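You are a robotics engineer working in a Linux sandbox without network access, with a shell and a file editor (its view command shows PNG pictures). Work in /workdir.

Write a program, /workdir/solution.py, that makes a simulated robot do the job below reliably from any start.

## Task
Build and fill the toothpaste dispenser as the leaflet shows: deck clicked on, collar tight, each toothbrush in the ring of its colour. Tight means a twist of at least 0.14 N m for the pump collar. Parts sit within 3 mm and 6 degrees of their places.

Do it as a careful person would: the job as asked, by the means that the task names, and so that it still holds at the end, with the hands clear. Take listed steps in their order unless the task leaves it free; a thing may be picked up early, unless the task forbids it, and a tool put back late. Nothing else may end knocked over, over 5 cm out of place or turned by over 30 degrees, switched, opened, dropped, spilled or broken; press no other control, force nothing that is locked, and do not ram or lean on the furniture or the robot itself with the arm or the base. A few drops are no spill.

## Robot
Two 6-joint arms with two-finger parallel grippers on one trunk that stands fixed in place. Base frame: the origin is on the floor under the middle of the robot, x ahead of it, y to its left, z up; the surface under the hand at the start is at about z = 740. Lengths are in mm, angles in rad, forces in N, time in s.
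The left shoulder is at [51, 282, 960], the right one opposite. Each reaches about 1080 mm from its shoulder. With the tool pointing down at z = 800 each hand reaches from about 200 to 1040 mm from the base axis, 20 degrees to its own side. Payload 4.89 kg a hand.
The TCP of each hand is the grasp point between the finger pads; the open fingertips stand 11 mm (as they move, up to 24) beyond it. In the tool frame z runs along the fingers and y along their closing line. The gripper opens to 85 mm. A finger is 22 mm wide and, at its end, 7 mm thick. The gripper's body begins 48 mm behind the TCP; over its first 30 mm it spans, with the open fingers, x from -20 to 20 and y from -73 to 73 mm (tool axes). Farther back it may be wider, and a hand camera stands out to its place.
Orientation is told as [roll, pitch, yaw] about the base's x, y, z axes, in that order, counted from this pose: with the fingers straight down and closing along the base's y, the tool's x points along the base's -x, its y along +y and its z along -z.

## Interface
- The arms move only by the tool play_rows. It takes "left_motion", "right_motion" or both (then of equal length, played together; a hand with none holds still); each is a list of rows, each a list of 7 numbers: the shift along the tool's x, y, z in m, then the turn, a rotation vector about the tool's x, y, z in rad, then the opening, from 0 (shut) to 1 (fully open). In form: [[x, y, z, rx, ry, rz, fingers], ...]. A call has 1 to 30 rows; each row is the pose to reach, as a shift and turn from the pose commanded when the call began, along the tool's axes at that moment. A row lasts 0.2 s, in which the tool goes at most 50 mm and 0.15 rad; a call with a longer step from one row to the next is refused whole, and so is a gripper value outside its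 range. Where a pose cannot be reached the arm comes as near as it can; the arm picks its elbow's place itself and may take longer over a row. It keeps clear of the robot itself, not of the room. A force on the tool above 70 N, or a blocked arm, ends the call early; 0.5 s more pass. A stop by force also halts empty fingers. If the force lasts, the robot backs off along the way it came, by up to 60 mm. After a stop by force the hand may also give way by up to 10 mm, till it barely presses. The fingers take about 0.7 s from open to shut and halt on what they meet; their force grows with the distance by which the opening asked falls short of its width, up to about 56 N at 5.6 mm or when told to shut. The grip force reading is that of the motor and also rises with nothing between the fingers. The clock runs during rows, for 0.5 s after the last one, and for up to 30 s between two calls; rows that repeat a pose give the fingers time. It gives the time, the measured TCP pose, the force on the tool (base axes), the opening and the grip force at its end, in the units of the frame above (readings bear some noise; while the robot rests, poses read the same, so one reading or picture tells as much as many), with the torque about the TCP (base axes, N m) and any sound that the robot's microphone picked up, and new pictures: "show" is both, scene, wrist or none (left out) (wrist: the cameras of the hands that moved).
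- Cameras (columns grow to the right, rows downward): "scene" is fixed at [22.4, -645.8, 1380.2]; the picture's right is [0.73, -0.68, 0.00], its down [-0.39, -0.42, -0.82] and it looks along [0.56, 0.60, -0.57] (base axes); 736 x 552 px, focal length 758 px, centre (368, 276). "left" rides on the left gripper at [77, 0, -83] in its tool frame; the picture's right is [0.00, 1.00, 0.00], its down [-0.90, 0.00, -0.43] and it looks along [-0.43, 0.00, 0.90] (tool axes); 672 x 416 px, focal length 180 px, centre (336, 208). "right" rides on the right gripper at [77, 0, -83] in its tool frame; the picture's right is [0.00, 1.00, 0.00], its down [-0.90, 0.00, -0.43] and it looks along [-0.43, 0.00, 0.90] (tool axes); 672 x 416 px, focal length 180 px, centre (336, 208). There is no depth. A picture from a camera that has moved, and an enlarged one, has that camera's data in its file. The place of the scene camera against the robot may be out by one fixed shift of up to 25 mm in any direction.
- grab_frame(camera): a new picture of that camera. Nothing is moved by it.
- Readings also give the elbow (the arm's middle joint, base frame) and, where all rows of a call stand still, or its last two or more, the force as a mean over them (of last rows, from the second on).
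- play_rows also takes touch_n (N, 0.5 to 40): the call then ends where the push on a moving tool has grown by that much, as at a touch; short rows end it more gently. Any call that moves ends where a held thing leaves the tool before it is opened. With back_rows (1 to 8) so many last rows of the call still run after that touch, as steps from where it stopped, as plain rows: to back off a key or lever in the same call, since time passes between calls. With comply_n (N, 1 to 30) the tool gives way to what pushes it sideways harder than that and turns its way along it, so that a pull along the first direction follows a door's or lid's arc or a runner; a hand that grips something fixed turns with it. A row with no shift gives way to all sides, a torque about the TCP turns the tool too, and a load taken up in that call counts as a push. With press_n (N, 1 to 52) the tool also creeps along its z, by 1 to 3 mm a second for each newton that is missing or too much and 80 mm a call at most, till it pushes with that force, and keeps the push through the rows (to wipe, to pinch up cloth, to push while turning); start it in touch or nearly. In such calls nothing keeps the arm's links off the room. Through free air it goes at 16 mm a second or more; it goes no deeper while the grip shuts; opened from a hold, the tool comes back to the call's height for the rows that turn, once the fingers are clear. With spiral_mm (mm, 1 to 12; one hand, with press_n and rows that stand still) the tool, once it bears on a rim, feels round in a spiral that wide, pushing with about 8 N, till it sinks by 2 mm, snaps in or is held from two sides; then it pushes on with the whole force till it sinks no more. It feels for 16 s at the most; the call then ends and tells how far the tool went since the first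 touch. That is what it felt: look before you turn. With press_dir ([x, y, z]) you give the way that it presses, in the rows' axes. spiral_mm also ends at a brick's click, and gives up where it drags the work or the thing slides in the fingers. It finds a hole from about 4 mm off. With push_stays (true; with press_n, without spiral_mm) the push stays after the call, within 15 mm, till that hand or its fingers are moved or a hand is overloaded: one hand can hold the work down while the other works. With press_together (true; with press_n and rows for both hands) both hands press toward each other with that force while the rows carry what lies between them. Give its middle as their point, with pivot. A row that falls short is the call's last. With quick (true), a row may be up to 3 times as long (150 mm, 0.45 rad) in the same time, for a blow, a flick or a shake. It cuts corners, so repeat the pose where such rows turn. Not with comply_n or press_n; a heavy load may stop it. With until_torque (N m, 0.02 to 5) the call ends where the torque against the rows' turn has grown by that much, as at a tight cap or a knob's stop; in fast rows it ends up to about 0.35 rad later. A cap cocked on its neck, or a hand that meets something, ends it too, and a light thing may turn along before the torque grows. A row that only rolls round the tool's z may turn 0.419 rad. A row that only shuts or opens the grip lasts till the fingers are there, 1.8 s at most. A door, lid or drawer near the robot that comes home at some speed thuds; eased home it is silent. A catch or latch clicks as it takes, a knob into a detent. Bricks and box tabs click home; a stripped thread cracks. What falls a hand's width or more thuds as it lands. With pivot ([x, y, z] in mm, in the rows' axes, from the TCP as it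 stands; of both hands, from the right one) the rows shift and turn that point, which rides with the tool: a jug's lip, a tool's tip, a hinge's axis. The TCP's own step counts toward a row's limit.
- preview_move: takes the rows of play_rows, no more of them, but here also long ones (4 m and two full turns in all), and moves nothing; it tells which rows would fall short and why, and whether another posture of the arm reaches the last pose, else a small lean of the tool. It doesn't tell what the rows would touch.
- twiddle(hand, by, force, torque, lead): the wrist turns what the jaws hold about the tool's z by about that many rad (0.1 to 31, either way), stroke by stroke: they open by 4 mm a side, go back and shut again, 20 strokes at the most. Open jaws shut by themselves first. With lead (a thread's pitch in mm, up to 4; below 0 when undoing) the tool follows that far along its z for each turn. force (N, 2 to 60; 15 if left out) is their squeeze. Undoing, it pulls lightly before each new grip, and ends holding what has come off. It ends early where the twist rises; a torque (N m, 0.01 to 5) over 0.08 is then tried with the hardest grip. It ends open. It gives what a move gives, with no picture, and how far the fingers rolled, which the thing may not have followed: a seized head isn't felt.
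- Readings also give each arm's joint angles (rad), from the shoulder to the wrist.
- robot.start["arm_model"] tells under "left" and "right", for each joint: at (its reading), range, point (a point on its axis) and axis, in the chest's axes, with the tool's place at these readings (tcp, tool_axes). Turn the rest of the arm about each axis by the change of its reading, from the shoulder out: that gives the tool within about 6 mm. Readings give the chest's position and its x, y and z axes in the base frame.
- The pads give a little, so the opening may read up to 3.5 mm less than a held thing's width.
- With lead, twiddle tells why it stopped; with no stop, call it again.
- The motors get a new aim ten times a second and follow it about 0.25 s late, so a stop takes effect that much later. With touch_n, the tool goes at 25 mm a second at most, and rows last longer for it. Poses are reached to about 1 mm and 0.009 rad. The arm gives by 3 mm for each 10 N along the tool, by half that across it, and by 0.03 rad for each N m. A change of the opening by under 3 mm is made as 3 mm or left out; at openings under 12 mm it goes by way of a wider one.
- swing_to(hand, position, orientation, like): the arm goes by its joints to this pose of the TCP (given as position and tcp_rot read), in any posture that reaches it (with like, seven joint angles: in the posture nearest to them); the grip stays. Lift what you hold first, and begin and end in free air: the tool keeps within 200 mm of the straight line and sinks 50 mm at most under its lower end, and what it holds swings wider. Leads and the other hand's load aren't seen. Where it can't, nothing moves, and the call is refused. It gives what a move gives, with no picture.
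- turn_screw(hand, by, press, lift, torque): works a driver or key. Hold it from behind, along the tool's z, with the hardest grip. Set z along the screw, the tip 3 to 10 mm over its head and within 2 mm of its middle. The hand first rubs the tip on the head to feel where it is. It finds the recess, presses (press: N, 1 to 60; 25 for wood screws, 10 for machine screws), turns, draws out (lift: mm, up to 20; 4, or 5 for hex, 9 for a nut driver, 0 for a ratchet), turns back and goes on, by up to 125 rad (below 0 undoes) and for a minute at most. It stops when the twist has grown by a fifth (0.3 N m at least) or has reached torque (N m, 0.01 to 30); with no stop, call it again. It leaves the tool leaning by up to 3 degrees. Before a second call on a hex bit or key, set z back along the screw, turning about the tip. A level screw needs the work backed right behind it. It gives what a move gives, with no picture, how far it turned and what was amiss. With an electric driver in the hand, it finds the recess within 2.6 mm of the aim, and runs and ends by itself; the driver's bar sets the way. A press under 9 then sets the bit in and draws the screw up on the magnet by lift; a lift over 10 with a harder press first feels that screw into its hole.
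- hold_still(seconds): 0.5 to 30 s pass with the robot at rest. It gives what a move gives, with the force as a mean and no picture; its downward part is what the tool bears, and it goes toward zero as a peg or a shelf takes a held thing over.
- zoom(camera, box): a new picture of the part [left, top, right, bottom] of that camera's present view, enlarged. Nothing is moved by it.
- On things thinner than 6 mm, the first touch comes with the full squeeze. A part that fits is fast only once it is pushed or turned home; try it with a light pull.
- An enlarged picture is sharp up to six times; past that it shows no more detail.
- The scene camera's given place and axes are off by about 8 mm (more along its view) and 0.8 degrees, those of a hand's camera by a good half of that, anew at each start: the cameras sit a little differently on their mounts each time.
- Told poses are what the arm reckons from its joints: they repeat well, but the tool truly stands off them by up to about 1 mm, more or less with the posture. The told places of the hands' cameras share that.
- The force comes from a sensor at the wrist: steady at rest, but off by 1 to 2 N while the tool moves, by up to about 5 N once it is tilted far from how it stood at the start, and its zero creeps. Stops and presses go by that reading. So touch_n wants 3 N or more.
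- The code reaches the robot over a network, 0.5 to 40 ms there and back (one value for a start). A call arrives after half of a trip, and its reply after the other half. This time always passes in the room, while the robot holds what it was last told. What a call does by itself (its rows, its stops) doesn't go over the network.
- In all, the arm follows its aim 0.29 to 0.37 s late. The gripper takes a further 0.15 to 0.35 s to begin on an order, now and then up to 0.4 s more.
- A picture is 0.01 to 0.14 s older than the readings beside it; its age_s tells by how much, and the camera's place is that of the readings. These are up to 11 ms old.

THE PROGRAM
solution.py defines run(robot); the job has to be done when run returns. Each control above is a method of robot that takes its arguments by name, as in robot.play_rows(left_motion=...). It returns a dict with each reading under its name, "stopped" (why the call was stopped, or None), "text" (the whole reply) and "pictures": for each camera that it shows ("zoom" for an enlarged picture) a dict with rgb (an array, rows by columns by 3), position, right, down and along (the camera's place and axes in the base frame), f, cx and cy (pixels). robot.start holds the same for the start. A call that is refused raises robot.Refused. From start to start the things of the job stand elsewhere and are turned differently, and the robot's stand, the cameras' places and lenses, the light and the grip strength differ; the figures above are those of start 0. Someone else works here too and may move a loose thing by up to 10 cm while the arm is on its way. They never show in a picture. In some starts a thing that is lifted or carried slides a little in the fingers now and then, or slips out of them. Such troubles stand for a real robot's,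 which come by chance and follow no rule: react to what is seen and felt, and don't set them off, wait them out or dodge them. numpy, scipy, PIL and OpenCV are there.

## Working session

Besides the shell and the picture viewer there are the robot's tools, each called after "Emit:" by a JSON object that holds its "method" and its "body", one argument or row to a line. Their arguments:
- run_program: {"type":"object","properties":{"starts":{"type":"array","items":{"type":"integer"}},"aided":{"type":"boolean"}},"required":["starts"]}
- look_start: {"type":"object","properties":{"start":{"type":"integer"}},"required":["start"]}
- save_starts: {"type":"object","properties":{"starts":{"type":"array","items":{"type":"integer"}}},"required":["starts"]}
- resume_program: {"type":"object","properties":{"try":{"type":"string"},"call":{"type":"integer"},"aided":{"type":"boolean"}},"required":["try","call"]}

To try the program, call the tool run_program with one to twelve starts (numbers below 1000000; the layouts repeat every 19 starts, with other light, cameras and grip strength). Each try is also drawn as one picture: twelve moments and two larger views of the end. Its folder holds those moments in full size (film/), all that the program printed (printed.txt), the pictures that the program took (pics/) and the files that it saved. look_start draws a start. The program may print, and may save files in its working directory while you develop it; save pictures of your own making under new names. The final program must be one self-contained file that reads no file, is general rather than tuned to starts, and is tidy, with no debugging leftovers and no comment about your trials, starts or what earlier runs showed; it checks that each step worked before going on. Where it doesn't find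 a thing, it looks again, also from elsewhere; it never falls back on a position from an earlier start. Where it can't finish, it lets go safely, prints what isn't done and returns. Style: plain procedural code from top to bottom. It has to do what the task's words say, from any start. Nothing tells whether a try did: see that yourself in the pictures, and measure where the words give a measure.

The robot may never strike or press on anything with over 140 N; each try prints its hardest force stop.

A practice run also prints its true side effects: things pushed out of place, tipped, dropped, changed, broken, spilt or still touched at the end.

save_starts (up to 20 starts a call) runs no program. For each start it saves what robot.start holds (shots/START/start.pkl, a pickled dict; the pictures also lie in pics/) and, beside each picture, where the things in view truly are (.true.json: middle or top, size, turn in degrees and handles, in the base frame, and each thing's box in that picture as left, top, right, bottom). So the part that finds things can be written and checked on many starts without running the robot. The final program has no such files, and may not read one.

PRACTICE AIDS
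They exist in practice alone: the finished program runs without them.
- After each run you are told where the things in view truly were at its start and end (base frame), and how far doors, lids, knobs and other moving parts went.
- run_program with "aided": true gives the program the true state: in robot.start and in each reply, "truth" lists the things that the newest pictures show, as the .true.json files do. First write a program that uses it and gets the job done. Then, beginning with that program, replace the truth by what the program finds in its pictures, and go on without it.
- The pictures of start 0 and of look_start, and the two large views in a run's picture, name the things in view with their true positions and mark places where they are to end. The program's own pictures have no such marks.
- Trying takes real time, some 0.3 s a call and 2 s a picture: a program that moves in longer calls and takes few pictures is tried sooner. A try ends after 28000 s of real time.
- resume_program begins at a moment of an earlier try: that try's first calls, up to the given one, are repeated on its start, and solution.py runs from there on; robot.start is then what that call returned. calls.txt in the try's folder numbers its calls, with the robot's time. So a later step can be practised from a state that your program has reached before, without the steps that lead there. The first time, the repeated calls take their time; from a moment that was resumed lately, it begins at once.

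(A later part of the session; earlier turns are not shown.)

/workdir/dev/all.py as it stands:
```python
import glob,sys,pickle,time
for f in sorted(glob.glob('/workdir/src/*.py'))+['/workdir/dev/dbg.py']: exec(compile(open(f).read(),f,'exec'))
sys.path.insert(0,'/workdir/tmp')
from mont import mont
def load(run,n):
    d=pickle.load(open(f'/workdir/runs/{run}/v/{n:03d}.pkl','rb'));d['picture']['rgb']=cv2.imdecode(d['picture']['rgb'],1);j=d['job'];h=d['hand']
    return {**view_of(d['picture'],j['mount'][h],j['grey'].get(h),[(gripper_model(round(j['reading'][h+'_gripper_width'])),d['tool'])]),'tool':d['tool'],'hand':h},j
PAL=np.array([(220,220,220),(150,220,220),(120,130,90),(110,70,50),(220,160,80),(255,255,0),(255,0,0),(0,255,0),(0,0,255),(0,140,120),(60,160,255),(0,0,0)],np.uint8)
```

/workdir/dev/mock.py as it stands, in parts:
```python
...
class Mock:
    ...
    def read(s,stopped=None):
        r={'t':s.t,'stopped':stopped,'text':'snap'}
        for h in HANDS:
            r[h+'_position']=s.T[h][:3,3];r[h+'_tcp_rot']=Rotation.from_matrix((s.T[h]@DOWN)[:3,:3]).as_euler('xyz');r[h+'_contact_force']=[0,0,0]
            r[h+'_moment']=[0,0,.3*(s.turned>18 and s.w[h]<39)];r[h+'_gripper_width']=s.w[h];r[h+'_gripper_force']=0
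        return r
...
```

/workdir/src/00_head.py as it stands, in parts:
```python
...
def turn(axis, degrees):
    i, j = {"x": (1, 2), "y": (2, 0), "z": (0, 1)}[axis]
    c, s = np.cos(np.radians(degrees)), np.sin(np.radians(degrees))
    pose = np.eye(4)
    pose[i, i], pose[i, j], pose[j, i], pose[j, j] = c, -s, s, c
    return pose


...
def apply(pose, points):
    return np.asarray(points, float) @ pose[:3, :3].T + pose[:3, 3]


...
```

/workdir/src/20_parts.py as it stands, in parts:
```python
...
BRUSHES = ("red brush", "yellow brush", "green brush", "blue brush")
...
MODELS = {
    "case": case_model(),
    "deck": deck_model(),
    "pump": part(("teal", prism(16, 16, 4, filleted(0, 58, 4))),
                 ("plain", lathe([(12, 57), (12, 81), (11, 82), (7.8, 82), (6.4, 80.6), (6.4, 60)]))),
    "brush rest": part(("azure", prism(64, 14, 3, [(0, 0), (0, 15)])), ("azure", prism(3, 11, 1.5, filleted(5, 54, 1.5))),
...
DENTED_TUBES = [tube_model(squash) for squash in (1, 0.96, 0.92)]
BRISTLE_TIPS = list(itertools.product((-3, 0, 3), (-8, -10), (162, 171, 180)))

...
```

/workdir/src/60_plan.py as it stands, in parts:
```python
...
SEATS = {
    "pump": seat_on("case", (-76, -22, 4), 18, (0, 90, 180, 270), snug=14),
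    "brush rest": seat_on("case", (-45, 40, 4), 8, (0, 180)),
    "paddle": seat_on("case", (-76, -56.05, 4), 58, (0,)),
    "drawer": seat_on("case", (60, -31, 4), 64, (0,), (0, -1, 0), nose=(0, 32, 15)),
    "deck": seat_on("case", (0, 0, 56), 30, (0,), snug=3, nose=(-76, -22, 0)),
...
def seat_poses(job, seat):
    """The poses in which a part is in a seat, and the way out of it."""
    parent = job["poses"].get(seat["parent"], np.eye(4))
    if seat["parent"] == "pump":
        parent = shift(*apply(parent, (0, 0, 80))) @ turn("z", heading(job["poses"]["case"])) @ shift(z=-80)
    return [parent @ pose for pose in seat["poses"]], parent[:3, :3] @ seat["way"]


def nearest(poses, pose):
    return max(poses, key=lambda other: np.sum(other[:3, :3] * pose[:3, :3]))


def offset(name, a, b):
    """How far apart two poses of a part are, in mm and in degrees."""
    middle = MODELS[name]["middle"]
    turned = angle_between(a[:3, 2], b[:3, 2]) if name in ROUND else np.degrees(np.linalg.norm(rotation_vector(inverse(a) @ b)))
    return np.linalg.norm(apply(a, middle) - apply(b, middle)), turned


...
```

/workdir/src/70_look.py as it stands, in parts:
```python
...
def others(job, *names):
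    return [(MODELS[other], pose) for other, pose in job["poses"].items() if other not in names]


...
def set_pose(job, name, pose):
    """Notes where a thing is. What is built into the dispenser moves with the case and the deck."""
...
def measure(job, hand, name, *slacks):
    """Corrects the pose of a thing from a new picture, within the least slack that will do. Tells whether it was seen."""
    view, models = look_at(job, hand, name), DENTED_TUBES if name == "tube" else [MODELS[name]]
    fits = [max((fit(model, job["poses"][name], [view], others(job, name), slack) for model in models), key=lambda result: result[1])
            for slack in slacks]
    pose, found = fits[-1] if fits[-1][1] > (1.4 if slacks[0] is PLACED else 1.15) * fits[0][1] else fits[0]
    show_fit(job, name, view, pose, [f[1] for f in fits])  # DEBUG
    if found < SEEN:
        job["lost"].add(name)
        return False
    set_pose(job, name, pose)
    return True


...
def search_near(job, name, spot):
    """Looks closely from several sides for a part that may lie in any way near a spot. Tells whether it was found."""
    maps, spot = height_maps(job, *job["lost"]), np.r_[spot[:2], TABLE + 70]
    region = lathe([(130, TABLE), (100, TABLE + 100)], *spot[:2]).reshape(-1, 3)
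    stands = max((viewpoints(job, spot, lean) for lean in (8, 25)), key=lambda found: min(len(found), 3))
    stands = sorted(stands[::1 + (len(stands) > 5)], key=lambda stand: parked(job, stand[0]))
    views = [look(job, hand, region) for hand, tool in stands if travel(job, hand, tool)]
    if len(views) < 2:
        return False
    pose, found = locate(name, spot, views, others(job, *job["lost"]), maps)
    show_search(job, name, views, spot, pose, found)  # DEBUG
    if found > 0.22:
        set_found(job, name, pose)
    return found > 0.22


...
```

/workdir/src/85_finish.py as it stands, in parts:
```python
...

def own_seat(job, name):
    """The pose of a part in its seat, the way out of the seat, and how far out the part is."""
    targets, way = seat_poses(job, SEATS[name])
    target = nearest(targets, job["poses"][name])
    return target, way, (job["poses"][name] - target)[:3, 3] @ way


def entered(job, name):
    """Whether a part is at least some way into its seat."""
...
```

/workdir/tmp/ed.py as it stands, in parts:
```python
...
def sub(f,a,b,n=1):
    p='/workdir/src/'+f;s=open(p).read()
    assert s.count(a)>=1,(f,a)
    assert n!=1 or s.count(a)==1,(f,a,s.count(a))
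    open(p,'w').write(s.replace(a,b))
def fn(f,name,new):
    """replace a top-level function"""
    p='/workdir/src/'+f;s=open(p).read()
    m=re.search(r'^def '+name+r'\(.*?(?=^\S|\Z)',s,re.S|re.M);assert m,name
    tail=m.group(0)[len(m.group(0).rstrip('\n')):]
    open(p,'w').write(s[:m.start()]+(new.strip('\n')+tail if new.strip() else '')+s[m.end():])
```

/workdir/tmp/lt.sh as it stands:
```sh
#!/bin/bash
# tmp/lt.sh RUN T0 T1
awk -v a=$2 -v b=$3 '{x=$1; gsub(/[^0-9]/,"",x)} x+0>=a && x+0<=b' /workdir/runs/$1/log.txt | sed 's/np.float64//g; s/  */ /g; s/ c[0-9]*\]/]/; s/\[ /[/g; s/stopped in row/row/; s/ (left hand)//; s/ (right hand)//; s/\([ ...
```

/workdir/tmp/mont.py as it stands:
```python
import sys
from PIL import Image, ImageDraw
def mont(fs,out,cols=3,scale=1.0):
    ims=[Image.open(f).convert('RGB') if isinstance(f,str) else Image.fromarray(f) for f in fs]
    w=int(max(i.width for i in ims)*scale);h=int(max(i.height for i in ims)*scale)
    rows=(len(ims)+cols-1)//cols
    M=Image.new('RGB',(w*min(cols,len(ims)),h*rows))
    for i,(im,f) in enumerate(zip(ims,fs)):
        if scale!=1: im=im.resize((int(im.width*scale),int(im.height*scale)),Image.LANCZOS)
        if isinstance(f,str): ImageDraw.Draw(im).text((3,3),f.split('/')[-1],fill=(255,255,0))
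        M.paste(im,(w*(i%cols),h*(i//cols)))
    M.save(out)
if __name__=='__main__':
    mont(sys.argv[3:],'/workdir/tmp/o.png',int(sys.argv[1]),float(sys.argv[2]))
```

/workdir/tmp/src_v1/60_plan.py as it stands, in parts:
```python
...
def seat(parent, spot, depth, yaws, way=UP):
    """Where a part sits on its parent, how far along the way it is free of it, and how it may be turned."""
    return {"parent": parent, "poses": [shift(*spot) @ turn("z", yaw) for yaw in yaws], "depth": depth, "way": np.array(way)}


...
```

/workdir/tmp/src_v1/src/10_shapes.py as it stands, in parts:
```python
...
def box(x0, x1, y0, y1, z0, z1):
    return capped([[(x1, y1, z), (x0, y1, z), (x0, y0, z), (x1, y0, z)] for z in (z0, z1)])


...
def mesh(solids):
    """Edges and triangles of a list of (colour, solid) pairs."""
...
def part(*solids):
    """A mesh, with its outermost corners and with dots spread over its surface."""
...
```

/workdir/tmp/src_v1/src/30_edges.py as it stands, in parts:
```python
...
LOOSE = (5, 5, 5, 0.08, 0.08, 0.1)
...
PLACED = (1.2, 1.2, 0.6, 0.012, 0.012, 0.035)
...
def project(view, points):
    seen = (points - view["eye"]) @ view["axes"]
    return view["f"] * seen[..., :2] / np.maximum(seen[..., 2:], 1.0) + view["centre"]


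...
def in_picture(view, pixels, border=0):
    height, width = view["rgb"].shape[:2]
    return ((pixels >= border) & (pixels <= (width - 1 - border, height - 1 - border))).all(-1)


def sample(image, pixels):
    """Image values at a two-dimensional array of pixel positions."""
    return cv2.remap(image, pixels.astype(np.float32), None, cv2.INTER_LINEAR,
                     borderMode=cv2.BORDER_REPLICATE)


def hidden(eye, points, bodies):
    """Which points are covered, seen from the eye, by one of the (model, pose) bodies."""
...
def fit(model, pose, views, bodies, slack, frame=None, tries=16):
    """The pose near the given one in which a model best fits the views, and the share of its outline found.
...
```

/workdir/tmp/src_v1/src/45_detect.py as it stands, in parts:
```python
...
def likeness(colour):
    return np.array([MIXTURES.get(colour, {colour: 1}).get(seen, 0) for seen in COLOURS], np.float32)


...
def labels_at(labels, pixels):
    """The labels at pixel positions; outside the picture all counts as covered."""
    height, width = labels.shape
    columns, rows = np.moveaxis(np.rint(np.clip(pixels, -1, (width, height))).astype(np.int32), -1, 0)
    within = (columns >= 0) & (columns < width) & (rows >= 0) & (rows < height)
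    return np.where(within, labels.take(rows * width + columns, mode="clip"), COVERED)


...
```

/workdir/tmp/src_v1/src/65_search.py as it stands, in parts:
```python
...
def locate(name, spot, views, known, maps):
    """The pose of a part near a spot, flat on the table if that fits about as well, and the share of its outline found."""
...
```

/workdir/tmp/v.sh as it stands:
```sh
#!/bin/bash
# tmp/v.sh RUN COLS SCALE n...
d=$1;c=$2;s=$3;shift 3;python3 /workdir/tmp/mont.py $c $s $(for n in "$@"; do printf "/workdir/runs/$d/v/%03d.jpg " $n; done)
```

```bash
cd /workdir && export OMP_NUM_THREADS=1 && cat > tmp/g2.py <<'E'
exec(open('/workdir/dev/all.py').read())
import re
def tufts(name,pose,views):
    model=MODELS[name];vals=[]
    dots=apply(pose,DOTS)
    for v in views:
        px=project(v,dots);ok=in_picture(v,px)&~hidden(v['eye'],dots,[(model,pose),*v['bodies']])
        rough=cv2.morphologyEx(v['rgb'][...,1],cv2.MORPH_GRADIENT,None)
        if ok.any(): vals.extend(sample(rough,px[ok][None])[0]*likeness('plain')[labels_at(v['labels'],px[ok])])
    return np.median(vals) if len(vals)>5 else -1
DOTS=mesh([('any',box(-4.9,4.9,-11.6,-3,159,183.1))])['faces']
r=np.random.default_rng(0);w=r.dirichlet([1,1,1],(40,len(DOTS)));DOTS=(w[...,None]*DOTS).sum(2).reshape(-1,3)
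for run in sys.argv[1:]:
    L=open(f'/workdir/runs/{run}/log.txt').read().split('\n')
    out=[]
    for l in L:
        m=re.search(r'fit#(\d+) (\w+ brush) \[',l)
        if not m: continue
        n,name=int(m.group(1)),m.group(2)
        v,j=load(run,n)
        if any(j['held'].values()): continue
        P=j['poses'][name]
        P=fit(MODELS[name],P,[v],others(j,name),LOOSE,tries=6)[0]
        out.append(f"{n}{name[0]}{'S' if name in j['built'] else ''}:{tufts(name,P,[v]):.0f}/{tufts(name,P@turn('z',180),[v]):.0f}")
    print(run,' '.join(out),flush=True)
E
(python3 tmp/g2.py 032_start17 031_start112 031_start113 031_start114 > tmp/a.txt &  python3 tmp/g2.py 032_start81 031_start115 031_start116 032_start6 > tmp/b.txt; wait); cat tmp/a.txt tmp/b.txt; sed -n 1,80p src/10_shapes.py
```

```text
032_start17 166r:21/0 167r:23/0 176r:9/0 177r:9/0 184rS:12/1 185y:20/0 186y:24/0 193yS:15/0 194g:13/0 195g:22/0 204g:4/-1 205g:4/-1 209g:1/10 210g:1/12 211g:2/14 218gS:1/23 219b:21/0 220b:24/0 227bS:13/2 239rS:17/0 241yS:12/0 243gS:2/20 245bS:22/0
031_start112 146r:25/0 147r:22/0 154rS:15/0 155y:16/0 156y:20/0 163yS:16/0 164g:16/0 165g:24/0 172gS:17/0 173b:16/0 174b:21/0 181bS:15/0 193rS:16/0 195yS:15/0 197gS:13/0 199bS:17/0
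031_start113 148r:17/0 149r:21/0 156rS:15/0 157y:12/4 158y:17/3 165yS:16/0 166g:16/0 167g:23/0 174gS:16/0 175b:17/0 176b:19/2 183bS:17/0 195rS:14/0 197yS:13/0 199gS:13/0 201bS:17/0
031_start114 150r:26/0 151r:15/0 158rS:33/0 159y:36/2 160y:15/2 167yS:29/5 168g:19/0 169g:16/0 176gS:39/0 177b:26/0 178b:20/0 185bS:30/0 197rS:9/0 199yS:9/0 201gS:17/0 203bS:33/0
032_start81 199r:16/0 200r:17/0 209r:12/0 210r:7/0 216r:17/0 217r:11/0 224rS:17/0 225y:18/0 226y:24/4 233yS:16/0 234g:19/0 235g:22/0 244g:1/19 245g:2/8 252gS:2/19 253b:18/0 254b:21/0 261bS:14/3
031_start115 151r:19/0 152r:15/0 159rS:20/0 160y:20/0 161y:15/0 168yS:19/0 169g:17/0 170g:15/0 177gS:21/0 178b:16/0 179b:18/0 186bS:22/0 198rS:17/0 200yS:16/0 202gS:16/0 204bS:21/0
031_start116 154r:18/3 155r:22/4 162rS:21/3 163y:16/0 164y:19/3 171yS:17/5 172g:18/4 173g:18/3 180gS:18/5 181b:16/0 182b:18/4 189bS:18/4 201rS:13/0 203yS:15/0 205gS:12/4 207bS:18/4
032_start6 217r:23/0 218r:17/0 225rS:20/4 226y:20/0 227y:20/0 235y:20/3 236y:24/4 243yS:23/0 244g:20/0 245g:23/0 252gS:21/0 253b:17/0 254b:22/0 261bS:17/3 273rS:20/0 275yS:15/0 277gS:18/0 279bS:24/0
# ---------------------------------------------------------------- shapes

def capped(rings):
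    """Closes a stack of outlines at both ends."""
    rings = np.array(rings, float)
    ends = [np.broadcast_to(ring.mean(0), ring.shape) for ring in (rings[0], rings[-1])]
    return np.array([ends[0], *rings, ends[1]])


def box(x0, x1, y0, y1, z0, z1):
    return capped([[(x1, y1, z), (x0, y1, z), (x0, y0, z), (x1, y0, z)] for z in (z0, z1)])


def prism(half_x, half_y, radius, profile, x=0.0, y=0.0):
    """A rectangle with round corners, swept along a profile of (inset, height) pairs."""
    angles = np.radians(np.arange(4)[:, None] * 90 + np.linspace(0, 90, 4)).ravel()
    sign_x, sign_y = np.repeat([1, -1, -1, 1], 4), np.repeat([1, 1, -1, -1], 4)
    rings = []
    for inset, z in profile:
        r = max(radius - inset, 0.05)
        rings.append(np.c_[x + sign_x * (half_x - inset - r) + r * np.cos(angles),
                           y + sign_y * (half_y - inset - r) + r * np.sin(angles),
                           np.full(len(angles), z)])
    return capped(rings)


def lathe(profile, x=0.0, y=0.0, corners=32):
    """A round body from (radius, height) pairs, or an oval one from (x, y radius, height)."""
    angles = np.arange(corners) * 2 * np.pi / corners
    return capped([np.c_[x + level[0] * np.cos(angles), y + level[-2] * np.sin(angles),
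                         np.full(corners, level[-1])] for level in profile])


def filleted(z0, z1, radius):
    """The profile of a slab with rounded edges."""
    arc = [(radius * (1 - np.sin(a)), radius * (1 - np.cos(a))) for a in np.radians([0, 30, 60, 90])]
    return [(inset, z0 + rise) for inset, rise in arc] + [(inset, z1 - rise) for inset, rise in arc[::-1]]


def mesh(solids):
    """Edges and triangles of a list of (colour, solid) pairs."""
    edges, edge_colours, faces, normals, colours = [], [], [], [], []
    for colour, rings in solids:
        ahead = np.roll(rings, -1, axis=1)
        normal = unit(np.cross(ahead[1:] - rings[:-1], rings[1:] - ahead[:-1]))
        for edge in ((rings[1:-1], ahead[1:-1], normal[:-1], normal[1:]),
                     (rings[1:-2], rings[2:-1], np.roll(normal, 1, axis=1)[1:-1], normal[1:-1])):
            edges.append(np.stack(edge, axis=2).reshape(-1, 4, 3))
            edge_colours += [colour] * len(edges[-1])
        for face in ((rings[:-1], ahead[:-1], ahead[1:]), (rings[:-1], ahead[1:], rings[1:])):
            faces.append(np.stack(face, axis=2).reshape(-1, 3, 3))
            normals.append(normal.reshape(-1, 3))
            colours += [colour] * len(normals[-1])
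    edges, faces = np.concatenate(edges), np.concatenate(faces)
    areas = np.linalg.norm(np.cross(faces[:, 1] - faces[:, 0], faces[:, 2] - faces[:, 0]), axis=1) / 2
    bend = (np.cross(edges[:, 2], edges[:, 3]) * unit(edges[:, 1] - edges[:, 0])).sum(1)
    level = np.abs(edges[:, 1, 2] - edges[:, 0, 2]) < 1e-9
    real = areas > 1e-6
    low, high = faces.min((0, 1)), faces.max((0, 1))
    return {"edges": edges, "edge_colours": np.array(edge_colours), "sharp": np.where(level, -bend, bend) > 0.85,
            "faces": faces[real], "normals": np.concatenate(normals)[real], "areas": areas[real],
            "colours": np.array(colours)[real], "middle": (low + high) / 2,
            "corners": np.array(list(itertools.product(*zip(low, high))))}


def part(*solids):
    """A mesh, with its outermost corners and with dots spread over its surface."""
    model = mesh(solids)
    random = np.random.default_rng(0)
    chosen = random.choice(len(model["areas"]), 900, p=model["areas"] / model["areas"].sum())
    weights = random.dirichlet((1, 1, 1), len(chosen))
    vertices = model["faces"].reshape(-1, 3)
    return {**model, "dots": (model["faces"][chosen] * weights[:, :, None]).sum(1), "dot_colours": model["colours"][chosen],
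            "extremes": np.unique(vertices[(vertices @ random.normal(size=(3, 80))).argmax(0)], axis=0)}
```

```bash
cd /workdir && export OMP_NUM_THREADS=1 && cat tmp/ed.py && cat > tmp/e.py <<'E'
from ed import *
sub('20_parts.py','BRISTLE_TIPS = list(itertools.product((-3, 0, 3), (-8, -10), (162, 171, 180)))','BRISTLES = part(("any", box(-4.9, 4.9, -11.6, -3, 159, 183.1)))["dots"][:400]')
fn('45_detect.py','facing','''def bristliness(name, pose, views):
    """How white and how finely patterned the views are where a brush would have its bristles; middling if those are hidden."""
    dots, values = apply(pose, BRISTLES), [7.0] * 10
    for view in views:
        pixels = project(view, dots)
        shown = in_picture(view, pixels) & ~hidden(view["eye"], dots, [(MODELS[name], pose), *view["bodies"]])
        contrast = sample(cv2.morphologyEx(view["rgb"][..., 1], cv2.MORPH_GRADIENT, None), pixels[None])[0]
        values.extend((contrast * likeness("plain")[labels_at(view["labels"], pixels)])[shown])
    return np.median(values)


def facing(name, pose, views):
    """The pose of a thing, turned round if it is a brush whose bristles the views show on the other side."""
    twin = pose @ turn("z", 180)
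    return twin if name in BRUSHES and bristliness(name, twin, views) > 1.5 * bristliness(name, pose, views) + 1 else pose
''')
E
(cd tmp && python3 e.py); cat > tmp/g3.py <<'E'
exec(open('/workdir/dev/all.py').read())
import re,os
for d in sorted(glob.glob('/workdir/runs/03[12]*')+glob.glob('/workdir/runs/02[5-9]*')):
    run=os.path.basename(d)
    if not os.path.exists(d+'/cp/pump.pkl') or not os.path.exists(d+'/v/020.pkl'): continue
    L=open(d+'/log.txt').read()
    n=int(re.search(r'fit#(\d+)',L).group(1))
    J=pickle.load(open(d+'/cp/pump.pkl','rb'))
    views=[load(run,k)[0] for k in range(n-8,n)]
    print(run,' '.join(f"{bristliness(b,J['poses'][b],views):.0f}/{bristliness(b,J['poses'][b]@turn('z',180),views):.0f}" for b in BRUSHES),flush=True)
E
python3 tmp/g3.py | paste - - -
```

```text
import re,sys
def sub(f,a,b,n=1):
    p='/workdir/src/'+f;s=open(p).read()
    assert s.count(a)>=1,(f,a)
    assert n!=1 or s.count(a)==1,(f,a,s.count(a))
    open(p,'w').write(s.replace(a,b))
def fn(f,name,new):
    """replace a top-level function"""
    p='/workdir/src/'+f;s=open(p).read()
    m=re.search(r'^def '+name+r'\(.*?(?=^\S|\Z)',s,re.S|re.M);assert m,name
    tail=m.group(0)[len(m.group(0).rstrip('\n')):]
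    open(p,'w').write(s[:m.start()]+(new.strip('\n')+tail if new.strip() else '')+s[m.end():])
025_start0 30/0 27/0 37/0 31/0	025_start13 21/0 17/0 20/0 18/0	025_start14 22/0 22/0 20/0 25/0
025_start16 39/0 41/3 31/0 33/0	025_start5 33/0 27/0 41/0 35/0	025_start6 38/0 33/0 32/0 27/0
025_start8 28/0 22/0 29/0 17/0	025_start9 23/0 41/0 39/0 30/0	026_start10 22/0 30/0 35/0 27/0
026_start11 30/0 26/0 26/0 30/0	026_start12 29/0 32/0 24/0 25/0	026_start13 22/0 13/0 23/0 14/0
026_start14 30/0 25/0 27/6 34/13	026_start15 39/0 45/7 47/0 28/0	026_start17 27/0 24/0 34/0 20/0
026_start18 24/0 32/0 38/0 37/0	027_start57 37/0 31/0 37/0 28/0	027_start58 31/0 36/0 35/0 41/0
027_start59 21/0 23/0 24/1 31/0	027_start60 26/0 14/0 22/0 21/0	027_start61 24/0 23/0 21/0 26/0
027_start62 37/0 41/0 74/0 41/0	027_start63 16/0 22/0 22/0 15/0	027_start64 23/0 25/0 21/0 13/0
027_start65 17/0 22/0 23/0 18/0	027_start66 27/0 35/0 55/0 37/0	028_start67 20/0 33/0 33/0 37/0
028_start68 37/0 31/0 29/0 36/0	028_start69 34/0 39/0 28/0 37/0	028_start70 40/0 38/0 50/0 33/0
028_start71 37/0 41/0 28/0 45/0	028_start72 31/0 27/6 26/0 28/0	028_start73 30/0 36/4 31/0 29/0
028_start74 41/0 41/0 49/0 37/0	028_start75 28/0 40/0 19/0 40/0	028_start78 32/0 36/0 34/0 31/0
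028_start81 17/0 28/0 29/0 26/0	029_start10 21/0 32/0 35/0 29/0	029_start11 34/0 29/0 30/0 34/0
029_start13 19/0 17/0 22/0 20/0	029_start14 25/0 21/0 31/0 24/0	029_start17 21/0 20/0 33/0 17/0
029_start18 34/0 48/0 37/0 40/0	029_start3 41/0 26/0 34/0 29/0	029_start6 38/0 35/0 32/0 24/0
029_start72 33/0 25/7 29/0 25/0	029_start81 27/0 27/0 46/0 37/0	031_start104 18/0 31/0 36/0 23/0
031_start105 15/0 19/0 24/0 22/0	031_start112 44/0 35/0 42/0 31/0	031_start113 25/0 35/0 25/0 31/0
031_start114 47/0 34/0 42/0 36/0	031_start115 26/0 41/0 29/0 31/0	031_start116 39/0 37/0 32/1 42/0
031_start117 18/0 21/0 23/0 22/0	031_start118 38/0 27/0 39/0 28/0	031_start123 17/0 31/0 30/0 26/0
031_start127 30/0 31/0 39/0 33/0	031_start128 31/0 35/0 32/0 34/0	032_start10 21/0 33/0 35/0 31/0
032_start13 19/0 18/0 21/0 21/0	032_start14 20/0 20/0 23/0 24/0	032_start17 21/0 19/0 30/0 15/0
032_start6 38/0 33/0 35/0 23/0	032_start72 36/0 28/7 27/0 28/0	032_start81 29/0 24/0 45/0 32/0
```

```bash
cd /workdir && export OMP_NUM_THREADS=1 && cat > tmp/e.py <<'E'
from ed import *
sub('70_look.py','''        job["lost"].add(name)
        return False
    set_pose(job, name, pose)
    return True
''','''        job["lost"].add(name)
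        return False
    set_pose(job, name, facing(name, pose, [view]))
    return True
''')
E
(cd tmp && python3 e.py); cat > tmp/g4.py <<'E'
exec(open('/workdir/dev/all.py').read())
import re,os,collections
R=collections.defaultdict(list)
for d in sorted(glob.glob('/workdir/runs/03[12]*')+glob.glob('/workdir/runs/02[5-9]*')):
    run=os.path.basename(d)
    if not os.path.exists(d+'/v/020.pkl'): continue
    for m in re.finditer(r'search#(\d+) (\d) ([a-z ]+) ([\d.]+) ',open(d+'/log.txt').read()):
        n,k,name,s=int(m[1]),int(m[2]),m[3],float(m[4])
        if name not in SEATS: continue
        vs=[load(run,i) for i in range(n-k+1,n+1)];j=vs[-1][1];views=[v for v,_ in vs]
        for nm in {name}|({'paddle'} if name in('pump','brush rest') else set()):
            f=fit(MODELS[nm],own_seat(j,nm)[0],views,others(j,nm,*j['lost']),PLACED,tries=4)[1]
            R[nm].append(f"{run[1:3]}.{run[9:]}#{n}:{f:.2f}"+(f"/{s:.2f}" if nm==name else ''))
for k,v in R.items(): print(k,len(v),' '.join(sorted(v,key=lambda x:x.split(':')[1],reverse=True)[:8]))
E
python3 tmp/g4.py
```

```text
paddle 89 32.13#58:0.46/0.32 26.11#91:0.36/0.32 26.10#57:0.29 26.15#108:0.28/0.48 26.12#51:0.28 31.123#68:0.27/0.38 29.11#76:0.27/0.37 32.72#46:0.27
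pump 13 26.12#33:0.10/0.35 26.15#33:0.10/0.08 29.11#36:0.09/0.50 26.11#37:0.09/0.32 29.3#36:0.08/0.46 28.81#52:0.08/0.41 26.15#61:0.08/0.29 26.11#33:0.08/0.18
brush rest 48 26.11#127:0.21/0.16 26.11#57:0.21/0.15 26.11#99:0.21/0.15 26.11#139:0.21/0.14 26.11#103:0.20/0.16 26.11#53:0.20/0.15 26.11#81:0.20/0.15 26.11#135:0.20/0.15
deck 15 29.6#174:0.13/0.53 26.12#185:0.13/0.13 26.12#133:0.12/0.08 26.10#135:0.11/0.14 26.12#169:0.11/0.08 26.12#161:0.10/0.15 26.12#197:0.09/0.14 26.12#149:0.09/0.10
collar 16 29.14#90:0.17/0.58 29.81#135:0.15/0.56 26.17#87:0.15/0.15 26.17#111:0.15/0.14 32.72#238:0.14/0.49 26.14#91:0.13/0.63 29.18#94:0.13/0.57 29.13#104:0.13/0.35
drawer 8 29.3#115:0.18/0.67 26.12#98:0.18/0.30 26.12#88:0.16/0.36 32.72#190:0.13/0.54 29.6#99:0.12/0.63 32.72#202:0.11/0.57 29.13#73:0.11/0.51 29.81#70:0.07/0.47
soap holder 30 26.17#121:0.24/0.63 32.13#232:0.22/0.53 26.13#129:0.22/0.32 32.17#108:0.21/0.68 29.81#157:0.21/0.57 29.72#145:0.21/0.56 29.18#116:0.19/0.63 32.13#151:0.19/0.56
soap 8 29.13#160:0.11/0.34 29.14#128:0.09/0.43 26.13#153:0.06/0.11 29.17#151:0.03/0.48 26.18#1310:0.03/0.40 29.72#164:0.02/0.51 31.105#113:0.00/0.58 26.13#165:0.00/0.01
first beaker 8 26.14#165:0.04/0.04 29.17#1662:0.03/0.56 29.17#1582:0.03/0.55 26.18#1302:0.03/0.38 29.17#1569:0.02/0.53 26.13#182:0.02/0.04 26.14#169:0.00/0.08 26.14#189:0.00/0.08
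second beaker 14 26.13#208:0.08/0.46 29.72#211:0.05/0.55 29.13#242:0.05/0.42 29.13#228:0.05/0.40 29.13#204:0.05/0.13 29.13#224:0.05/0.11 29.81#203:0.04/0.53 29.13#208:0.04/0.46
red brush 32 29.14#207:0.08/0.45 29.14#243:0.08/0.45 29.14#234:0.07/0.46 29.14#216:0.07/0.45 29.14#225:0.07/0.44 32.14#210:0.06/0.48 29.81#267:0.06/0.41 29.13#296:0.05/0.38
green brush 37 29.72#394:0.09/0.09 32.81#243:0.08/0.32 32.17#203:0.08/0.24 32.14#238:0.07/0.48 29.81#303:0.07/0.31 29.14#313:0.06/0.53 29.81#295:0.06/0.24 29.18#256:0.05/0.32
yellow brush 7 32.10#229:0.08/0.37 29.3#228:0.07/0.40 29.6#278:0.06/0.45 32.6#234:0.06/0.35 32.72#335:0.05/0.58 29.11#214:0.02/0.40 26.15#190:0.00/0.48
tube 5 29.81#227:0.08/0.28 29.81#236:0.08/0.28 27.61#152:0.07/0.34 29.81#245:0.07/0.29 32.13#271:0.05/0.43
blue brush 1 29.72#419:0.00/0.35
```

```bash
cd /workdir && cat > tmp/e.py <<'E'
from ed import *
fn('85_finish.py','own_seat','')
sub('60_plan.py','''def offset(name, a, b):''','''def own_seat(job, name):
    """The pose of a part in its seat, the way out of the seat, and how far out the part is."""
    targets, way = seat_poses(job, SEATS[name])
    target = nearest(targets, job["poses"][name])
    return target, way, (job["poses"][name] - target)[:3, 3] @ way


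def offset(name, a, b):''')
sub('70_look.py','''    pose, found = locate(name, spot, views, others(job, *job["lost"]), maps)
''','''    known = others(job, *job["lost"])
    pose, found = locate(name, spot, views, known, maps)
    seated = fit(MODELS[name], own_seat(job, name)[0], views, known, PLACED, tries=4)
    if seated[1] > max(found, 0.33):
        pose, found = seated
''')
sub('70_look.py','for a part that may lie in any way near a spot. Tells','for a part that may lie in any way near a spot, or in its seat. Tells')
E
(cd tmp && python3 e.py); grep -n "checkpoint" runs/032_start81/log.txt | cut -c1-60; tmp/lg.sh 032_start81 tube 75 | grep -v "lag " | cut -c1-160
```

```text
21:[118s c56] ## checkpoint pump t 117.6
57:[302s c80] ## checkpoint brush rest t 302.4
73:[347s c89] ## checkpoint paddle t 346.9
90:[399s c96] ## checkpoint drawer t 398.9
167:[687s c150] ## checkpoint deck t 687.1
198:[780s c166] ## checkpoint collar t 779.6
230:[1084s c175] ## checkpoint soap holder t 1084.5
255:[1218s c208] ## checkpoint soap t 1218.4
275:[1303s c218] ## checkpoint first beaker t 1302.7
291:[1345s c226] ## checkpoint second beaker t 1345.3
307:[1389s c234] ## checkpoint tube t 1389.0
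326:[1495s c288] ## checkpoint red brush t 1495.4
365:[1740s c315] ## checkpoint yellow brush t 1739.5
381:[1794s c322] ## checkpoint green brush t 1793.5
409:[1940s c350] ## checkpoint blue brush t 1939.7
[1389s] ## checkpoint tube t 1389.0
[1431s] identify leaflet 0.43 [920.18 5.52 740. 0. 0. -95.64]
[1431s] identify paddle block 0.34 [496.81 369.38 740. 0. 0. -93.84]
[1431s] identify brush block 0.41 [ 681.4 -331.58 740. 0. 0. -60.89]
[1431s] identify red brush 0.29 [ 692.35 -351.32 744. 0. 0. -58.46]
[1431s] identify yellow brush 0.31 [ 648.39 -273. 744. 0. 0. -59.36]
[1431s] identify green brush 0.29 [ 714.27 -390.61 744. 0. 0. -62.11]
[1431s] identify blue brush 0.26 [ 670.45 -312.15 744. 0. 0. -60.8 ]
[1431s] identify tube 0.3 [ 720.35 35.2 763.01 97.2 0. -173.09]
[1495s] identify leaflet 0.39 [919.46 6.59 740. 0. 0. -95.78]
[1495s] identify paddle block 0.44 [497.14 369.58 740. 0. 0. -93.73]
[1495s] identify brush block 0.46 [ 681.51 -331.46 740. 0. 0. -60.96]
[1495s] identify red brush 0.34 [ 692.13 -351.14 744. 0. 0. -60.2 ]
[1495s] identify yellow brush 0.38 [ 648.1 -272.79 744. 0. 0. -58.69]
[1495s] identify green brush 0.32 [ 713.97 -390.49 744. 0. 0. -61.2 ]
[1495s] identify blue brush 0.34 [ 669.94 -312. 744. 0. 0. -59.48]
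[1495s] identify tube 0.26 [ 720.19 35.28 763.01 97.2 0. -172.87]
[1495s] !!! GAVE UP tube
[1495s] ## checkpoint red brush t 1495.4
[1495s] === transfer red brush right 0.9 25 [ -0. -0. 184.65 -180. 0. -90. ] deck
[1527s] fit#199 red brush [0.42 0.46] d [ 0.27 -0.21 0. ] [ 0. 0. -0.58]
[1534s] fit#200 red brush [0.33 0.33] d [0.16 0.09 0. ] [0. 0. 0.31]
[1536s] gripped red brush 11.9 50.5 [ 0.2 -0.1 0.4]
[1540s] fit#201 red brush [0.32 0.35] d [ 0.24 -0.37 0.01] [ 0.07 -0.02 0.22]
[1546s] !!! DROP red brush [687.55 41.92 994.51]
[1548s] > heard: thud
[1549s] TRAVEL FAILED right False [ 647.13 134.66 1010.09 -179.95 0.12 -159.69]
[1575s] identify red brush 0.3 [561.05 46.67 745.67 87.9 0. -76.76]
[1603s] search#208 4 red brush 0.52 spot [470.49 25.37] middle [475.79 28.91 746.26] [ 87.93 75.99 -78.76]
[1603s] === transfer red brush left 12.7 36 [-20.68 3.03 190.01 180. -45. -20. ] deck
[1619s] fit#209 red brush [0.34] d [-0.04 0.13 0. ] [ 0. -0. 0.03]
[1626s] fit#210 red brush [0.26] d [-0.34 -0.22 0. ] [ 0. 0. -0.01]
[1628s] gripped red brush 14.0 50.2 [-0.8 0.7 0.7]
[1631s] fit#211 red brush [0.2 0.2] d [ 0.15 -0.52 0.6 ] [ 0.35 -0.36 -0.46]
[1641s] fit#212 deck [0.51] d [0.11 0.62 0. ] [ 0. 0. -0.06]
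[1641s] fit#213 red brush [0.13 0.13] d [-0.01 -0.23 0.04] [-0.14 0.03 0.02]
[1641s] insert red brush [-0. 0.] left 78.1 off [-0.16 -1.25 78.1 ]
[1654s] fit#214 deck [0.5] d [0.04 0.03 0. ] [ 0. 0. -0.05]
[1654s] fit#215 red brush [0.09 0.13] d [-0.26 2.16 -8.71] [-0.13 0.2 0.11]
[1654s] insert red brush [ 0. -0.] left 8.2 off [-0.19 -0.39 8.2 ]
[1677s] pinch 16.7 19.5 [0.5 0.8 0.4]
[1692s] pinch 16.7 19.5 [-0.4 0.7 0.7]
[1698s] === transfer red brush left 0.1 34 [ -0. -0. 184.65 -180. 0. -90. ] deck
[1703s] fit#216 red brush [0.19 0.21] d [-2.24 -0.43 -3.38] [ 0.09 -0.29 -3.38]
[1710s] fit#217 red brush [0.16 0.26] d [ 0.47 0.24 -3.76] [-0.22 1.17 0.42]
[1712s] gripped red brush 11.9 51.2 [0.5 0.5 0.1]
[1716s] fit#218 red brush [0.24 0.35] d [ 0.8 0.72 -2.07] [ 0.16 -0.29 -2.3 ]
[1719s] fit#219 deck [0.54] d [-0.51 0.38 0. ] [ 0. 0. -0.02]
[1719s] fit#220 red brush [0.35 0.38] d [0.09 0.05 0.06] [-0.04 -0.03 -0.02]
[1719s] insert red brush [-0. 0.] left 77.86 off [ 0.07 0.22 77.86]
[1733s] fit#221 deck [0.54] d [-0.09 -0.02 0. ] [0. 0. 0.02]
[1733s] fit#222 red brush [0.32 0.34] d [-0.31 -0.3 0.01] [-0.13 0.2 0.11]
[1733s] insert red brush [ 0. -0.] left -1.04 off [-0.17 0.56 -1.04]
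[1740s] fit#223 deck [0.52] d [ 0.06 -0.18 0. ] [0. 0. 0.]
[1740s] fit#224 red brush [0.36 0.4 ] d [-0.4 -0.26 -0.02] [ 0.47 -0.16 0.21]
[1740s] placed red brush 0.48 0.53
[1740s] ## checkpoint yellow brush t 1739.5
[1740s] === transfer yellow brush right 1.6 34 [ -0. -0. 184.65 -180. 0. -90. ] deck
[1753s] fit#225 yellow brush [0.42 0.46] d [0.58 0.24 0. ] [ 0. 0. -1.72]
[1761s] fit#226 yellow brush [0.38 0.4 ] d [-0.16 -0.03 0. ] [ 0. 0. -0.17]
[1764s] gripped yellow brush 11.9 51.0 [-0.4 -0.1 0.9]
[1767s] fit#227 yellow brush [0.33 0.43] d [-0.35 -0.51 1.7 ] [ 0.35 -0.29 0.63]
[1773s] fit#228 deck [0.54] d [-0.12 -1.27 0. ] [0. 0. 0.02]
[1773s] fit#229 yellow brush [0.4 0.37] d [ 0.01 -0.45 0.05] [-0.14 0.1 -0.03]
[1773s] insert yellow brush [-0. 0.] left 77.96 off [ 0.56 0.7 77.96]
[1786s] > row 22: touch
[1786s] fit#230 deck [0.54] d [0.4 0.03 0. ] [0. 0. 0.02]
[1786s] fit#231 yellow brush [0.33 0.35] d [0.18 0.06 0.02] [-0. -0.08 -0.01]
[1786s] insert yellow brush [ 0. -0.] left 1.69 off [ 1. -0.48 1.69]
[1794s] fit#232 deck [0.5] d [-0.1 0.24 0. ] [0. 0. 0.]
[1794s] fit#233 yellow brush [0.4 0.44] d [ 0.41 -0.58 0.11] [ 0.01 0.14 -0.87]
[1794s] placed yellow brush 0.71 0.87
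[1794s] ## checkpoint green brush t 1793.5
```

```bash
cd /workdir && tmp/lt.sh 032_start81 117 1085 150 | grep -v "lag \|fit#\|insert \|pressed\|stroke" | head -80; ls runs/032_start81 runs/032_start81/film
```

```text
[118s] identify case 0.4 [592.87 13.69 740. 0. 0. -86.1 ]
[118s] identify leaflet 0.43 [919.59 5.39 740. 0. 0. -95.68]
[118s] identify paddle block 0.3 [496.85 369.44 740. 0. 0. -93.73]
[118s] identify brush block 0.33 [681.48 -331.75 740. 0. 0. -60.92]
[118s] identify paddle 0.25 [452.16 372.59 744. 0. 0. -93.75]
[118s] identify red brush 0.25 [692.12 -351.61 744. 0. 0. -60.19]
[118s] identify yellow brush 0.32 [648.28 -273.1 744. 0. 0. -60.54]
[118s] identify green brush 0.3 [714.43 -390.72 744. 0. 0. -57.72]
[118s] identify blue brush 0.28 [670.29 -312.32 744. 0. 0. -54.7 ]
[118s] identify first beaker 0.37 [545.86 -195.85 740. 0. 0. 136.23]
[118s] identify second beaker 0.38 [413.24 -112.19 740. 0. 0. 179.1 ]
[118s] identify tube 0.39 [707.31 34.38 763.01 97.2 0. -179.58]
[118s] identify pump 0.36 [620.12 282.33 740. 0. 0. 166.36]
[118s] identify brush rest 0.42 [750.1 309.78 740. 0. 0. 99.29]
[118s] identify soap 0.39 [429.33 -363.44 740. 0. 0. 7.05]
[118s] identify drawer 0.36 [474.06 251.59 740. 0. 0. -140.59]
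[118s] identify soap holder 0.5 [492.75 -296.6 740. 0. 0. 179.64]
[118s] identify collar 0.51 [639.07 429.46 740. 0. 0. 135.58]
[118s] ## checkpoint pump t 117.6
[118s] === transfer pump left 0.4 54 [-0. 0. 63.68 180. 0. 0. ] case
[160s] gripped pump 32.1 50.6 [-0.4 1.1 1.1]
[167s] > heard: thud | row 9: the held thing left the tool
[167s] TRAVEL FAILED left False [565.77 87.74 842.48 180. 0.05 93.95]
[181s] identify pump 0.28 [605.59 224.99 740. 0. 0. 145.16]
[217s] search#36 4 pump 0.47 spot [605.59 224.99] middle [605.58 224.84 781. ] [0. 0. -35.71]
[217s] === transfer pump left 0.5 54 [-0. 0. 63.68 180. 0. 180. ] case
[254s] gripped pump 32.1 50.8 [0.4 0.4 1. ]
[270s] > row 8: touch
[288s] > row 6: touch
[298s] pushed left 0.0 -0.14
[302s] placed pump 0.28 0.24
[302s] ## checkpoint brush rest t 302.4
[302s] === transfer brush rest left 0.4 28 [-0. -0. 56.6 180. 0. 90. ] case
[320s] gripped brush rest 5.9 49.4 [0.1 0. 0. ]
[340s] > row 10: touch
[347s] placed brush rest 0.39 0.38
[347s] ## checkpoint paddle t 346.9
[347s] === transfer paddle left 0.1 74 [-0. -0. 65.85 -180. 0. -90. ] case
[362s] gripped paddle 52.1 51.3 [-0.1 0.7 1.5]
[394s] pushed left 0.0 -0.48
[399s] placed paddle 0.70 0.18
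[399s] ## checkpoint drawer t 398.9
[399s] === transfer deck left 0.1 28 [-3. 13. 44.1 180. 0. 180. ] None
[420s] identify deck 0.43 [449.11 41.99 740. 0. 0. -86.78]
[420s] === transfer deck left 0.1 28 [-3. 13. 44.1 180. 0. 180. ] None
[444s] gripped deck 5.9 50.0 [0.2 1.2 0.5]
[463s] > row 8: touch
[470s] === transfer drawer left 2.7 36 [0. -42.94 32.36 180. 10. 90. ] case
[489s] gripped drawer 14.0 51.0 [0.7 0.6 0.3]
[513s] > row 7: touch
[537s] > row 5: touch
[544s] > row 4: touch
[554s] > row 6: touch
[594s] identify case 0.39 [638.48 26.34 740. 0. 0. -71.13]
[628s] > row 7: touch
[639s] > row 6: touch
[646s] > row 5: touch
[683s] pushed left 0.0 -0.60
[687s] placed drawer 0.28 1.33
[687s] ## checkpoint deck t 687.1
[687s] === transfer deck left 0.1 28 [-3. 13. 44.1 180. 0. 180. ] case
[706s] gripped deck 5.9 49.6 [0.6 0.4 -0.2]
[731s] > row 15: touch
[740s] > heard: snap
[746s] left 0.14
[765s] > row 6: touch
[775s] pushed left 0.0 -0.38
[780s] placed deck 0.08 0.19
[780s] ## checkpoint collar t 779.6
[780s] === transfer collar left 1.2 60 [-0. -0. 26.03 180. 0. 60. ] pump
[800s] gripped collar 38.1 50.4 [0.1 0.4 -0.1]
[814s] > row 10: touch
[876s] > row 22: the torque grew by the amount asked
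[958s] no twist [0.05 0.03 0.04 0.04 0.04 0.02 0.05 0.04 0.04 0.05 0.03 0.02 0.04 0.05 0.01 0.05 0.03 0.05 0.04 0.03]
[1055s] > row 13: the torque grew by the amount asked
[1079s] final twist [0.12 0.16 0.17 0.17 0.17 0.2 ]
[1084s] placed collar 0.19 0.27
[1084s] ## checkpoint soap holder t 1084.5
[1084s] === transfer soap holder right 0.5 84 [-0. -0. 24.65 -180. 0. -90. ] deck
runs/032_start81:
calls.txt
cp
film
film.png
log.txt
pics
printed.txt
solution.py
v

runs/032_start81/film:
00_0s.png
01_55s.png
02_96s.png
03_191s.png
04_310s.png
05_486s.png
06_672s.png
07_925s.png
08_1142s.png
09_1408s.png
10_1648s.png
11_2028s.png
```

```bash
cd /workdir && tmp/lt.sh 032_start81 399 690 150 | head -80
```

```text
[399s] fit#64 case [0.42] d [-0.11 0.21 0. ] [0. 0. 0.03]
[399s] fit#65 paddle [0.49 0.55] d [-0.4 -0.58 -0.07] [0.07 -0.06 0.16]
[399s] placed paddle 0.70 0.18
[399s] ## checkpoint drawer t 398.9
[399s] === transfer deck left 0.1 28 [-3. 13. 44.1 180. 0. 180. ] None
[407s] fit#66 deck [0.06 0.09] d [1.26 9.02 1.25] [-5.97 2.84 0.2 ]
[420s] identify deck 0.43 [449.11 41.99 740. 0. 0. -86.78]
[420s] === transfer deck left 0.1 28 [-3. 13. 44.1 180. 0. 180. ] None
[432s] fit#70 deck [0.61 0.61] d [0.07 -0.29 0. ] [0. 0. 0.]
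[440s] fit#71 deck [0.62 0.63] d [0.2 0.32 0. ] [0. 0. 0.01]
[444s] gripped deck 5.9 50.0 [0.2 1.2 0.5]
[447s] fit#72 deck [0.57 0.57] d [-0.46 -0.35 0.32] [-0.09 0.09 -0.07]
[455s] fit#73 deck [0.62 0.62] d [-0.3 0.85 -0.04] [0.23 -0.02 -0.03]
[455s] insert deck [-0. 0.] left 22.12 off [0.13 1.45 22.12]
[463s] > row 8: touch
[463s] fit#74 deck [0.67 0.67] d [0.16 -0.33 -0.11] [0.07 0.01 0.01]
[463s] insert deck [0. -0.] left 0.1 off [0.78 -0.07 0.1 ]
[470s] === transfer drawer left 2.7 36 [0. -42.94 32.36 180. 10. 90. ] case
[477s] fit#75 drawer [0.53 0.53] d [0.44 0.63 0. ] [0. 0. -0.07]
[486s] fit#76 drawer [0.37 0.37] d [0.11 -0.32 0. ] [0. 0. -0.09]
[489s] gripped drawer 14.0 51.0 [0.7 0.6 0.3]
[492s] fit#77 drawer [0.43 0.42] d [-0.3 0.28 0.02] [0.01 -0.01 -0.34]
[506s] fit#78 case [0.35] d [0.24 0.24 0. ] [0. 0. 0.06]
[506s] fit#79 drawer [0.13 0.36] d [-0.54 -1.01 -5.72] [0.2 3.47 0.04]
[506s] insert drawer [-0. 0.] left 72.2 off [-72.04 -4.81 6.3 ]
[513s] > row 7: touch
[513s] fit#80 case [0.41] d [3.9 0.86 0. ] [0. 0. 1.2]
[513s] fit#81 drawer [0.33 0.33] d [-0.23 0.35 0.04] [0.03 -0.02 0.1 ]
[513s] insert drawer [0. -0.] left 66.08 off [-65.94 -4.47 0.65]
[520s] fit#82 case [0.38] d [4.77 1.01 0. ] [0. 0. 1.54]
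[520s] fit#83 drawer [0.28 0.28] d [0.19 -0.13 -0.07] [0.01 0.08 0.04]
[520s] insert drawer [-0.6 0. ] left 66.23 off [-65.97 -6.03 -0.44]
[527s] fit#84 case [0.4] d [4.67 0.99 0. ] [0. 0. 1.59]
[527s] fit#85 drawer [0.32 0.32] d [-0.27 -0.13 0.14] [-0. -0.09 -0. ]
[527s] insert drawer [0.44 -0.41] left 66.21 off [-65.73 -8.02 -0.27]
[537s] > row 5: touch
[537s] fit#86 case [0.4] d [1.31 0.37 0. ] [0. 0. 0.39]
[537s] fit#87 drawer [0.34 0.34] d [-0.04 -0.09 -0.15] [-0.01 0.07 -0.02]
[537s] insert drawer [-0.05 0.6 ] left 66.35 off [-65.67 -9.5 -0.21]
[544s] > row 4: touch
[544s] fit#88 case [0.39] d [1.62 0.6 0. ] [0. 0. 0.59]
[544s] fit#89 drawer [0.36 0.36] d [0.38 0.17 0.05] [0. -0.03 0.07]
[544s] insert drawer [-0.37 -0.48] left 67.02 off [-66.44 -8.97 -0.26]
[554s] > row 6: touch
[554s] fit#90 case [0.38] d [2.23 0.38 0. ] [0. 0. 0.85]
[554s] fit#91 drawer [0.33 0.34] d [-0.38 -0.31 0.19] [-0.05 -0.09 -0.05]
[554s] insert drawer [0.59 0.1 ] left 66.85 off [-65.98 -10.78 -0.01]
[564s] fit#92 case [0.22] d [-2.85 -0.41 0. ] [0. 0. 1.22]
[564s] insert drawer [-1.3 0. ] left 57.39 off [-56.9 -8.08 0.02]
[567s] fit#93 case [0.03] d [-2.5 0.56 0. ] [0. 0. -1.04]
[579s] lag left [2.3 1.3 0.1]
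[594s] identify case 0.39 [638.48 26.34 740. 0. 0. -71.13]
[594s] fit#97 drawer [0.2 0.52] d [-1.84 -1.03 0.8 ] [0.32 -2.63 0.02]
[617s] fit#98 case [0.45] d [0.62 1.38 0. ] [0. 0. -0.03]
[617s] fit#99 drawer [0.11 0.34] d [-0.24 0.32 -4.21] [-2.76 7.09 0.05]
[617s] insert drawer [-0. 0.] left 70.67 off [-66.36 -24.35 7.66]
[621s] lag left [1.77 0.26 0.96]
[628s] > row 7: touch
[628s] fit#100 case [0.38] d [3.48 1.61 0. ] [0. 0. 1.13]
[628s] fit#101 drawer [0.33 0.32] d [0.11 0.04 0.05] [-0. 0. -0.02]
[628s] insert drawer [0. -0.] left 65.39 off [-62.39 -19.78 0.4 ]
[639s] > row 6: touch
[639s] fit#102 case [0.41] d [1.01 0.77 0. ] [0. 0. 0.36]
[639s] fit#103 drawer [0.34 0.34] d [-0.02 0.22 -0. ] [-0.02 -0.02 0.06]
[639s] insert drawer [-0.6 0. ] left 64.38 off [-60.27 -22.64 -0.1 ]
[646s] > row 5: touch
[646s] fit#104 case [0.37] d [0.6 0.24 0. ] [0. 0. 0.26]
[646s] fit#105 drawer [0.34 0.34] d [0.3 -0.26 0.08] [0.05 -0.03 -0.05]
[646s] insert drawer [0.44 -0.41] left 64.79 off [-60.76 -22.5 -0.41]
[656s] fit#106 case [0.35] d [0.33 -0.09 0. ] [0. 0. 0.18]
[656s] insert drawer [-0.05 0.6 ] left 59.51 off [-55.58 -21.25 0.34]
[660s] fit#107 case [0.37] d [0.37 0.36 0. ] [0. 0. -0.22]
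[660s] insert drawer [-0.37 -0.48] left 33.51 off [-31.19 -12.24 0.44]
[661s] fit#108 case [0.36] d [0.05 -0.02 0. ] [0. 0. -0.01]
[661s] insert drawer [0.59 0.1 ] left 30.07 off [-28.13 -10.62 0.44]
[667s] fit#109 case [0.42] d [-0.56 -0.32 0. ] [0. 0. 0.13]
[683s] pushed left 0.0 -0.60
[687s] fit#110 case [0.4] d [0.53 0.18 0. ] [0. 0. 0.28]
[687s] fit#111 drawer [0.42 0.41] d [-0.02 -0.27 -0.08] [-0.47 1.14 -0.51]
[687s] placed drawer 0.28 1.33
```

```bash
cd /workdir && tmp/v.sh 032_start81 2 1 77 79 81 91 92 99
```

```text
(no output)
```

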